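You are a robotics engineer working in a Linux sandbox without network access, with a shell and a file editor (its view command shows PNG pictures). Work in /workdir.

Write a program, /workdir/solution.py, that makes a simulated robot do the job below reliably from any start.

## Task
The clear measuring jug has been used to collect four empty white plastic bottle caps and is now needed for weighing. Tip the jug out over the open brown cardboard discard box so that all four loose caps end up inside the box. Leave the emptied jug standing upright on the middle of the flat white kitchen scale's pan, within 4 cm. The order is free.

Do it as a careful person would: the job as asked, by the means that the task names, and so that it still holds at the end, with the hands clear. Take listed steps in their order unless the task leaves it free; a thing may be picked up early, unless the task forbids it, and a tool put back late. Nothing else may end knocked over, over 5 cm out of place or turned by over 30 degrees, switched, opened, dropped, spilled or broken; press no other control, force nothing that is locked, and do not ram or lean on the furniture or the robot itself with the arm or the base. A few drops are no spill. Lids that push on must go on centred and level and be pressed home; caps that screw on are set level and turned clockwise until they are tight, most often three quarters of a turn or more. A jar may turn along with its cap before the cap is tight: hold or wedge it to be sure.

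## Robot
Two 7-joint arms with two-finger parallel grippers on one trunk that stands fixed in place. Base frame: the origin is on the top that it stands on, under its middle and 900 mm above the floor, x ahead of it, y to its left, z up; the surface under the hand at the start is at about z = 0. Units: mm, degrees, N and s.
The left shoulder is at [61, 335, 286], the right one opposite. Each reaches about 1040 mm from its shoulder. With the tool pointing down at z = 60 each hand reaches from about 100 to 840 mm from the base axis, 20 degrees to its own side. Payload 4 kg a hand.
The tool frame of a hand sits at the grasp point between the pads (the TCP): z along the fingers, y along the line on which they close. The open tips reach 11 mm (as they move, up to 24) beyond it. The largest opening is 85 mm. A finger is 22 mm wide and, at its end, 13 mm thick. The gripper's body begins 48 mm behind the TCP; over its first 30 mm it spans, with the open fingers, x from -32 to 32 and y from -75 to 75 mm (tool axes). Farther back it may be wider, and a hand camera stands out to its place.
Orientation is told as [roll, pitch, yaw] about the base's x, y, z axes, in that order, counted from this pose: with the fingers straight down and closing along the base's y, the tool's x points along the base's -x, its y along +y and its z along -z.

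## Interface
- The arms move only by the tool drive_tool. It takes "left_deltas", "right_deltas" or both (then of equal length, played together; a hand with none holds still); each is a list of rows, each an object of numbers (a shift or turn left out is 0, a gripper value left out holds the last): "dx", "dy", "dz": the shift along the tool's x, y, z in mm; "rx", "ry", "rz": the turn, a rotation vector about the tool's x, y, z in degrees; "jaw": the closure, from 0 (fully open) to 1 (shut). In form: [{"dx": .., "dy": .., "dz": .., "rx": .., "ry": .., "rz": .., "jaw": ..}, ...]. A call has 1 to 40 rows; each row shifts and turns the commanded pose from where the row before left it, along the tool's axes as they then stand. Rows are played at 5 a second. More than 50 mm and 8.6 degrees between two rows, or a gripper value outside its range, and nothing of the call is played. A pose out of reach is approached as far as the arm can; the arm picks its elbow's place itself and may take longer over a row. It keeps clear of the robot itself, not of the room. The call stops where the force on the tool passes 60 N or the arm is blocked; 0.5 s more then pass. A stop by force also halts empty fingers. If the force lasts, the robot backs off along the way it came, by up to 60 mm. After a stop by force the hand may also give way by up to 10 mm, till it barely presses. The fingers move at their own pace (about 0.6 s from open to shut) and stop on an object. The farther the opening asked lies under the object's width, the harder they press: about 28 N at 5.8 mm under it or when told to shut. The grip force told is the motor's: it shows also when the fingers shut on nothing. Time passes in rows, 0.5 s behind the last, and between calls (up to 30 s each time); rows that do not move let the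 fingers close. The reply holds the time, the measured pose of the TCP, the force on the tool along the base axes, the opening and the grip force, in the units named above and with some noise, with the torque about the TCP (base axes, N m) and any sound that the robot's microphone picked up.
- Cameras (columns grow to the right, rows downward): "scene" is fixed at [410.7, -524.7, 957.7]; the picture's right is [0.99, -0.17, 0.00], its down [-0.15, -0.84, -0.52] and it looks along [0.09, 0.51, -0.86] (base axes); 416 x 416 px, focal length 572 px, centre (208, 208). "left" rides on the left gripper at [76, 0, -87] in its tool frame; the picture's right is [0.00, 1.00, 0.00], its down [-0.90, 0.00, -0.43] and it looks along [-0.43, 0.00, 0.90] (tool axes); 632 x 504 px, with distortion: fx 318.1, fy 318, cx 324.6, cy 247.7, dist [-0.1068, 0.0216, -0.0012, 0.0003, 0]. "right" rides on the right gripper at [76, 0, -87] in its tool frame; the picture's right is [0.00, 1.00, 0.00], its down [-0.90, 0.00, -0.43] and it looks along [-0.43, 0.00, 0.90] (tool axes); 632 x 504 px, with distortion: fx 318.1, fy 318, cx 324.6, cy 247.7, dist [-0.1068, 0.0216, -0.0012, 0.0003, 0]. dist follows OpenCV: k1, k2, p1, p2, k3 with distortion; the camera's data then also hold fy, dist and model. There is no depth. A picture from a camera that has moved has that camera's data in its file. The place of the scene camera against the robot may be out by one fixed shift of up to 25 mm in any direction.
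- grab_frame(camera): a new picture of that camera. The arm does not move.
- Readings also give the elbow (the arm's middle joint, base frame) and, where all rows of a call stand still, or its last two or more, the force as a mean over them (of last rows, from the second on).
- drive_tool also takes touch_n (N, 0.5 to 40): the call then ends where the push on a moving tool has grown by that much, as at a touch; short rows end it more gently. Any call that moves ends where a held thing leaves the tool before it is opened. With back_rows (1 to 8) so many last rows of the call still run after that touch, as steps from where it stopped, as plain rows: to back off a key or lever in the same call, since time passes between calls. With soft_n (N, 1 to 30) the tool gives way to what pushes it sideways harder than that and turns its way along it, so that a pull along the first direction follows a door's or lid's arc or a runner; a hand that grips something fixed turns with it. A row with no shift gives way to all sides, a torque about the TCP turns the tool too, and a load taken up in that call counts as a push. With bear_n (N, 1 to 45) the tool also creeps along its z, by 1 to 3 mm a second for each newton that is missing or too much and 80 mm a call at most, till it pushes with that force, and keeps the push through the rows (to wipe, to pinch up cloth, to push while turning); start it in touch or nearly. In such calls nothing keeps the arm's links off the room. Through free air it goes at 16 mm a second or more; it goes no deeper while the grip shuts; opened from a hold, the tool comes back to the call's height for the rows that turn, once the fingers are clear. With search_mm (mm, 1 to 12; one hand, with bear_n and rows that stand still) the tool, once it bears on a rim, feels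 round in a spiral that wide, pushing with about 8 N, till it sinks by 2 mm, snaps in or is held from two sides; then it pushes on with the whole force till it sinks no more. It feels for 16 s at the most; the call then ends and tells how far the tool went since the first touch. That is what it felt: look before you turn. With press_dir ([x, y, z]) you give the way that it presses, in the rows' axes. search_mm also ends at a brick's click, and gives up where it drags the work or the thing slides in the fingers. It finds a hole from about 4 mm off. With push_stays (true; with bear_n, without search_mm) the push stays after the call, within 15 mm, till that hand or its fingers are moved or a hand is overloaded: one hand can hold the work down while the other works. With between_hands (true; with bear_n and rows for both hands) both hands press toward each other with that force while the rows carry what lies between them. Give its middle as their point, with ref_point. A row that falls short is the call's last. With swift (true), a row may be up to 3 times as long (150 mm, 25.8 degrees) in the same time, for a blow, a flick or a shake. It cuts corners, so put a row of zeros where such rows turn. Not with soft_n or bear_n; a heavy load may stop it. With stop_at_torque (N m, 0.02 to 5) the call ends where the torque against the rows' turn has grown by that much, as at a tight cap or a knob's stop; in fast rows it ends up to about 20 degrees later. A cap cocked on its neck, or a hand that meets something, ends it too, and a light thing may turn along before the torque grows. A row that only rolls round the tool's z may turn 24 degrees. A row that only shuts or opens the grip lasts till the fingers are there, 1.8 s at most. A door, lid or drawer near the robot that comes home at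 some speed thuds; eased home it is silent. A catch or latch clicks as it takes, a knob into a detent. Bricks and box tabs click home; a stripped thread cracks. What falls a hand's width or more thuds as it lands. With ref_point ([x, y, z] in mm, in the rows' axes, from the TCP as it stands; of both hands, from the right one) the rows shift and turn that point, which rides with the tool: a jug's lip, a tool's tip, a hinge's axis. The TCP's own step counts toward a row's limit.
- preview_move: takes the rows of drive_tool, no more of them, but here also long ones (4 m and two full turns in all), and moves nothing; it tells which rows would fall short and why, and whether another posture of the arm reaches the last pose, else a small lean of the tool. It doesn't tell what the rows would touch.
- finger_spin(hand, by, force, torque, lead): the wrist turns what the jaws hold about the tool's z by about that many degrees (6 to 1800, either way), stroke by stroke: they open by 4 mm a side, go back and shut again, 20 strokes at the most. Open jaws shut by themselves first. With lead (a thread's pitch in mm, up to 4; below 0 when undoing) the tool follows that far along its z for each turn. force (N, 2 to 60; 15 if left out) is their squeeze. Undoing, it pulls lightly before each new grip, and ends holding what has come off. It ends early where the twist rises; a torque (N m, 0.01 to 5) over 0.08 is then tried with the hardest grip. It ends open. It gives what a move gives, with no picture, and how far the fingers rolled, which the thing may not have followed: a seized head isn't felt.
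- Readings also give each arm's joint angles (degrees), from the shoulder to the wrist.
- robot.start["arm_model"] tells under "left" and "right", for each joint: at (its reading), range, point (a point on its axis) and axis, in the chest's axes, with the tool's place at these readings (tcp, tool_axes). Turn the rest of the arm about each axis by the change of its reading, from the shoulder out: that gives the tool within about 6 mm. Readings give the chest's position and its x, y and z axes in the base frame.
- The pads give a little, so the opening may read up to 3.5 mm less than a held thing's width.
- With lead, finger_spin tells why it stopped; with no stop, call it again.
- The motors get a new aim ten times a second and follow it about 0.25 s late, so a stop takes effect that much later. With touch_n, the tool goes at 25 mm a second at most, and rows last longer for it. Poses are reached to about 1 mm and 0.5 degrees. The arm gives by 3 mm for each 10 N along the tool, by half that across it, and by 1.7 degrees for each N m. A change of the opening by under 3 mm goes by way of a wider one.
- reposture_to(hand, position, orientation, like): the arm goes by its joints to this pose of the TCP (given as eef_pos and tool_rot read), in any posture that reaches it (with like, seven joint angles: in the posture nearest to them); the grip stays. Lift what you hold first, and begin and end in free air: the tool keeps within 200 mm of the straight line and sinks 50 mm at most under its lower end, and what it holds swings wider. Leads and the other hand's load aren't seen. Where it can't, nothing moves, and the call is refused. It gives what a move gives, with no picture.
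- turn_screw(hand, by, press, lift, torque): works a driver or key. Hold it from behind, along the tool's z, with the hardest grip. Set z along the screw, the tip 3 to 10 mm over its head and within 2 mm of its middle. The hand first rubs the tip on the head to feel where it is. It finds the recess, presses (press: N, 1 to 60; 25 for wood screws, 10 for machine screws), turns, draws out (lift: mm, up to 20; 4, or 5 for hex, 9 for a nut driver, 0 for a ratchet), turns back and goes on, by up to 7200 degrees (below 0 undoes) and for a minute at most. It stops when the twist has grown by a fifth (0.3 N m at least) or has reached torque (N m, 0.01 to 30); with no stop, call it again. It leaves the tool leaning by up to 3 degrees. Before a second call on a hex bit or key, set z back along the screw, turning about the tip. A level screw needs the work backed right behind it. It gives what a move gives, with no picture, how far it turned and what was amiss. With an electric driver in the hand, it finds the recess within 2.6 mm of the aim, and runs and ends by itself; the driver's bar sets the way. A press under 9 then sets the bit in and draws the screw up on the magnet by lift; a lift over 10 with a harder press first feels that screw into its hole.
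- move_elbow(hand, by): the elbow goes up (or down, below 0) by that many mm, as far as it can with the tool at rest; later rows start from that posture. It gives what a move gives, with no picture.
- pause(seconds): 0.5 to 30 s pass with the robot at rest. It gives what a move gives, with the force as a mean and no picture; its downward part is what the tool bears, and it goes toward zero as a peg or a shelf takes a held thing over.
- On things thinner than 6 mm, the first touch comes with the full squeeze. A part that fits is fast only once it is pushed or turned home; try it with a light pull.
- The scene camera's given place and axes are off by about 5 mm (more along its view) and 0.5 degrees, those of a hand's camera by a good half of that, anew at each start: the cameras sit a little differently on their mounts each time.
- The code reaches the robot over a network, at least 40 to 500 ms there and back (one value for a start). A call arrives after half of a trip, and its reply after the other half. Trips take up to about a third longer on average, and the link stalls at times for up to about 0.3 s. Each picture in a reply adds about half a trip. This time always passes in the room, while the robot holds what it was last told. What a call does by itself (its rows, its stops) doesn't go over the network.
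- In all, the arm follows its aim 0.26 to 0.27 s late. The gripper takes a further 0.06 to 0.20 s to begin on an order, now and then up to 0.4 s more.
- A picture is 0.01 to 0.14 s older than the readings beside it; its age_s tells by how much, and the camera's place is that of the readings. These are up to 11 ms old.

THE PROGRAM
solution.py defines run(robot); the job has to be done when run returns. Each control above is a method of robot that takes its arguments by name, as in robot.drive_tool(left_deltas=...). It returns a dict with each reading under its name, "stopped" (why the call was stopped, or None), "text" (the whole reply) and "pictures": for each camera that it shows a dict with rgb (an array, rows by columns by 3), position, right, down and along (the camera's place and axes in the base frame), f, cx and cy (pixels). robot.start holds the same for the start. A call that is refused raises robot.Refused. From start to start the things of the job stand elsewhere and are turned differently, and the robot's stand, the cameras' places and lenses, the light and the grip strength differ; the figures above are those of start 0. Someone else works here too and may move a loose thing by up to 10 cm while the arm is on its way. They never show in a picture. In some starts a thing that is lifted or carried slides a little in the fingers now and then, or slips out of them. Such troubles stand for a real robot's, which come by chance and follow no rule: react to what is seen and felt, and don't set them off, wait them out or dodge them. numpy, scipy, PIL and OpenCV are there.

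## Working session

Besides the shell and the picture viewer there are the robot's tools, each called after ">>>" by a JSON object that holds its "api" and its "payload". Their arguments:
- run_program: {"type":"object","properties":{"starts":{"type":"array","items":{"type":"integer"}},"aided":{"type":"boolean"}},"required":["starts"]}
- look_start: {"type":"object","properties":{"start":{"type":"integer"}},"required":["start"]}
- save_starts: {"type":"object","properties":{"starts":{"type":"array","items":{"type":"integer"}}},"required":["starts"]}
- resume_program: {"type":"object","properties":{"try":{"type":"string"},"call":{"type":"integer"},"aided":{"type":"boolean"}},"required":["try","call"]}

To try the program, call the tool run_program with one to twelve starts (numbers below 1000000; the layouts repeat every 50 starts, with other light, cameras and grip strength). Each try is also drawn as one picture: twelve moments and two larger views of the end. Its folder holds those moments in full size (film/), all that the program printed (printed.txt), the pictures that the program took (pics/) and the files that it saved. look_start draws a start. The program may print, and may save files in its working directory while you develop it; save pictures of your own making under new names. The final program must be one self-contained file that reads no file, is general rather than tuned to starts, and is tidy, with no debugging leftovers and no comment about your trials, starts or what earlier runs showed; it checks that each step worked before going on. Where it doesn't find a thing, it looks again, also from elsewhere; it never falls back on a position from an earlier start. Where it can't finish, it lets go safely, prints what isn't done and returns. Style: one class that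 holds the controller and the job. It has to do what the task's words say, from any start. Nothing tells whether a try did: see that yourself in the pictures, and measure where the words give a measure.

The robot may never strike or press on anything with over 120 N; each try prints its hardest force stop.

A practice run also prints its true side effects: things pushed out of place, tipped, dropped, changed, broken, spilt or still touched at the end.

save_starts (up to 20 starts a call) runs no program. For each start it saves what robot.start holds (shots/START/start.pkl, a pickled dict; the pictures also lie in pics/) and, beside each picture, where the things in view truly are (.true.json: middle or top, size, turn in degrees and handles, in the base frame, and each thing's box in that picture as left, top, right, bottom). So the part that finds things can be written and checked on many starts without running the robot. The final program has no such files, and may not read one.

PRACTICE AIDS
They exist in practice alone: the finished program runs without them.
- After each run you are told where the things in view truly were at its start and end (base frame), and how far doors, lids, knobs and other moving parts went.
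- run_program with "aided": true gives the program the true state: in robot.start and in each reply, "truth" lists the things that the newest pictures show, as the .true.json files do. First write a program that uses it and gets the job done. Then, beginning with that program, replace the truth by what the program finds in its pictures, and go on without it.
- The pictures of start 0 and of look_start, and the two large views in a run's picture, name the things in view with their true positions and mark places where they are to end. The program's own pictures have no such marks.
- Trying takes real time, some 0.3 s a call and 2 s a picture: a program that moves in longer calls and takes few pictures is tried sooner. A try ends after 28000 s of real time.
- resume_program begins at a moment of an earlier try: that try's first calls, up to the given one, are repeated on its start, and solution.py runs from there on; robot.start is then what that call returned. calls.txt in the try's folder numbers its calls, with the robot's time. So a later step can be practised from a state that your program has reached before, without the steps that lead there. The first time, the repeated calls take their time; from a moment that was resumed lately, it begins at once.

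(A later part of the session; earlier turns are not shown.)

View /workdir/dev/z.png

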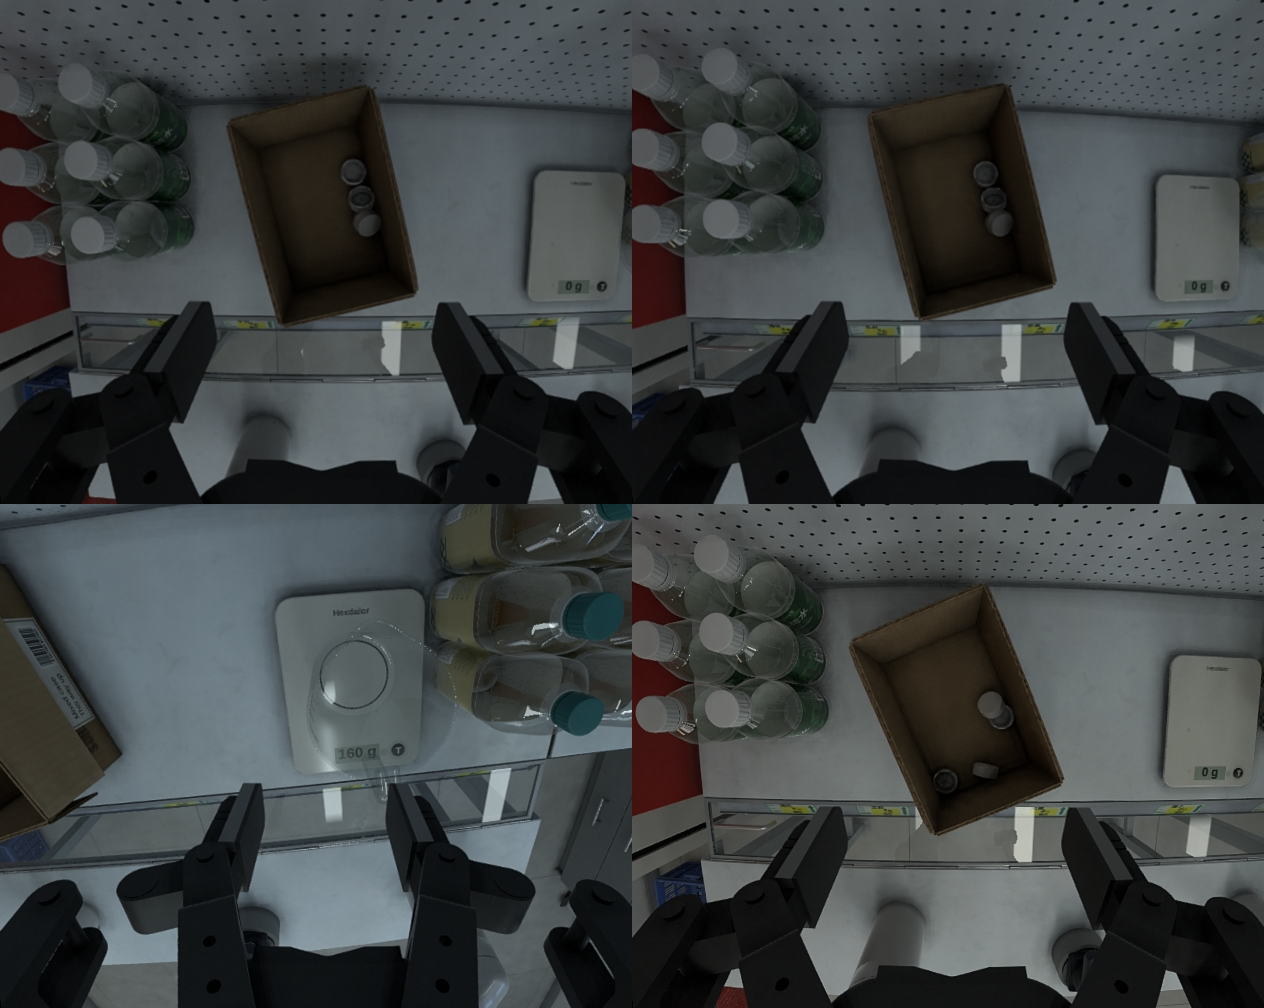

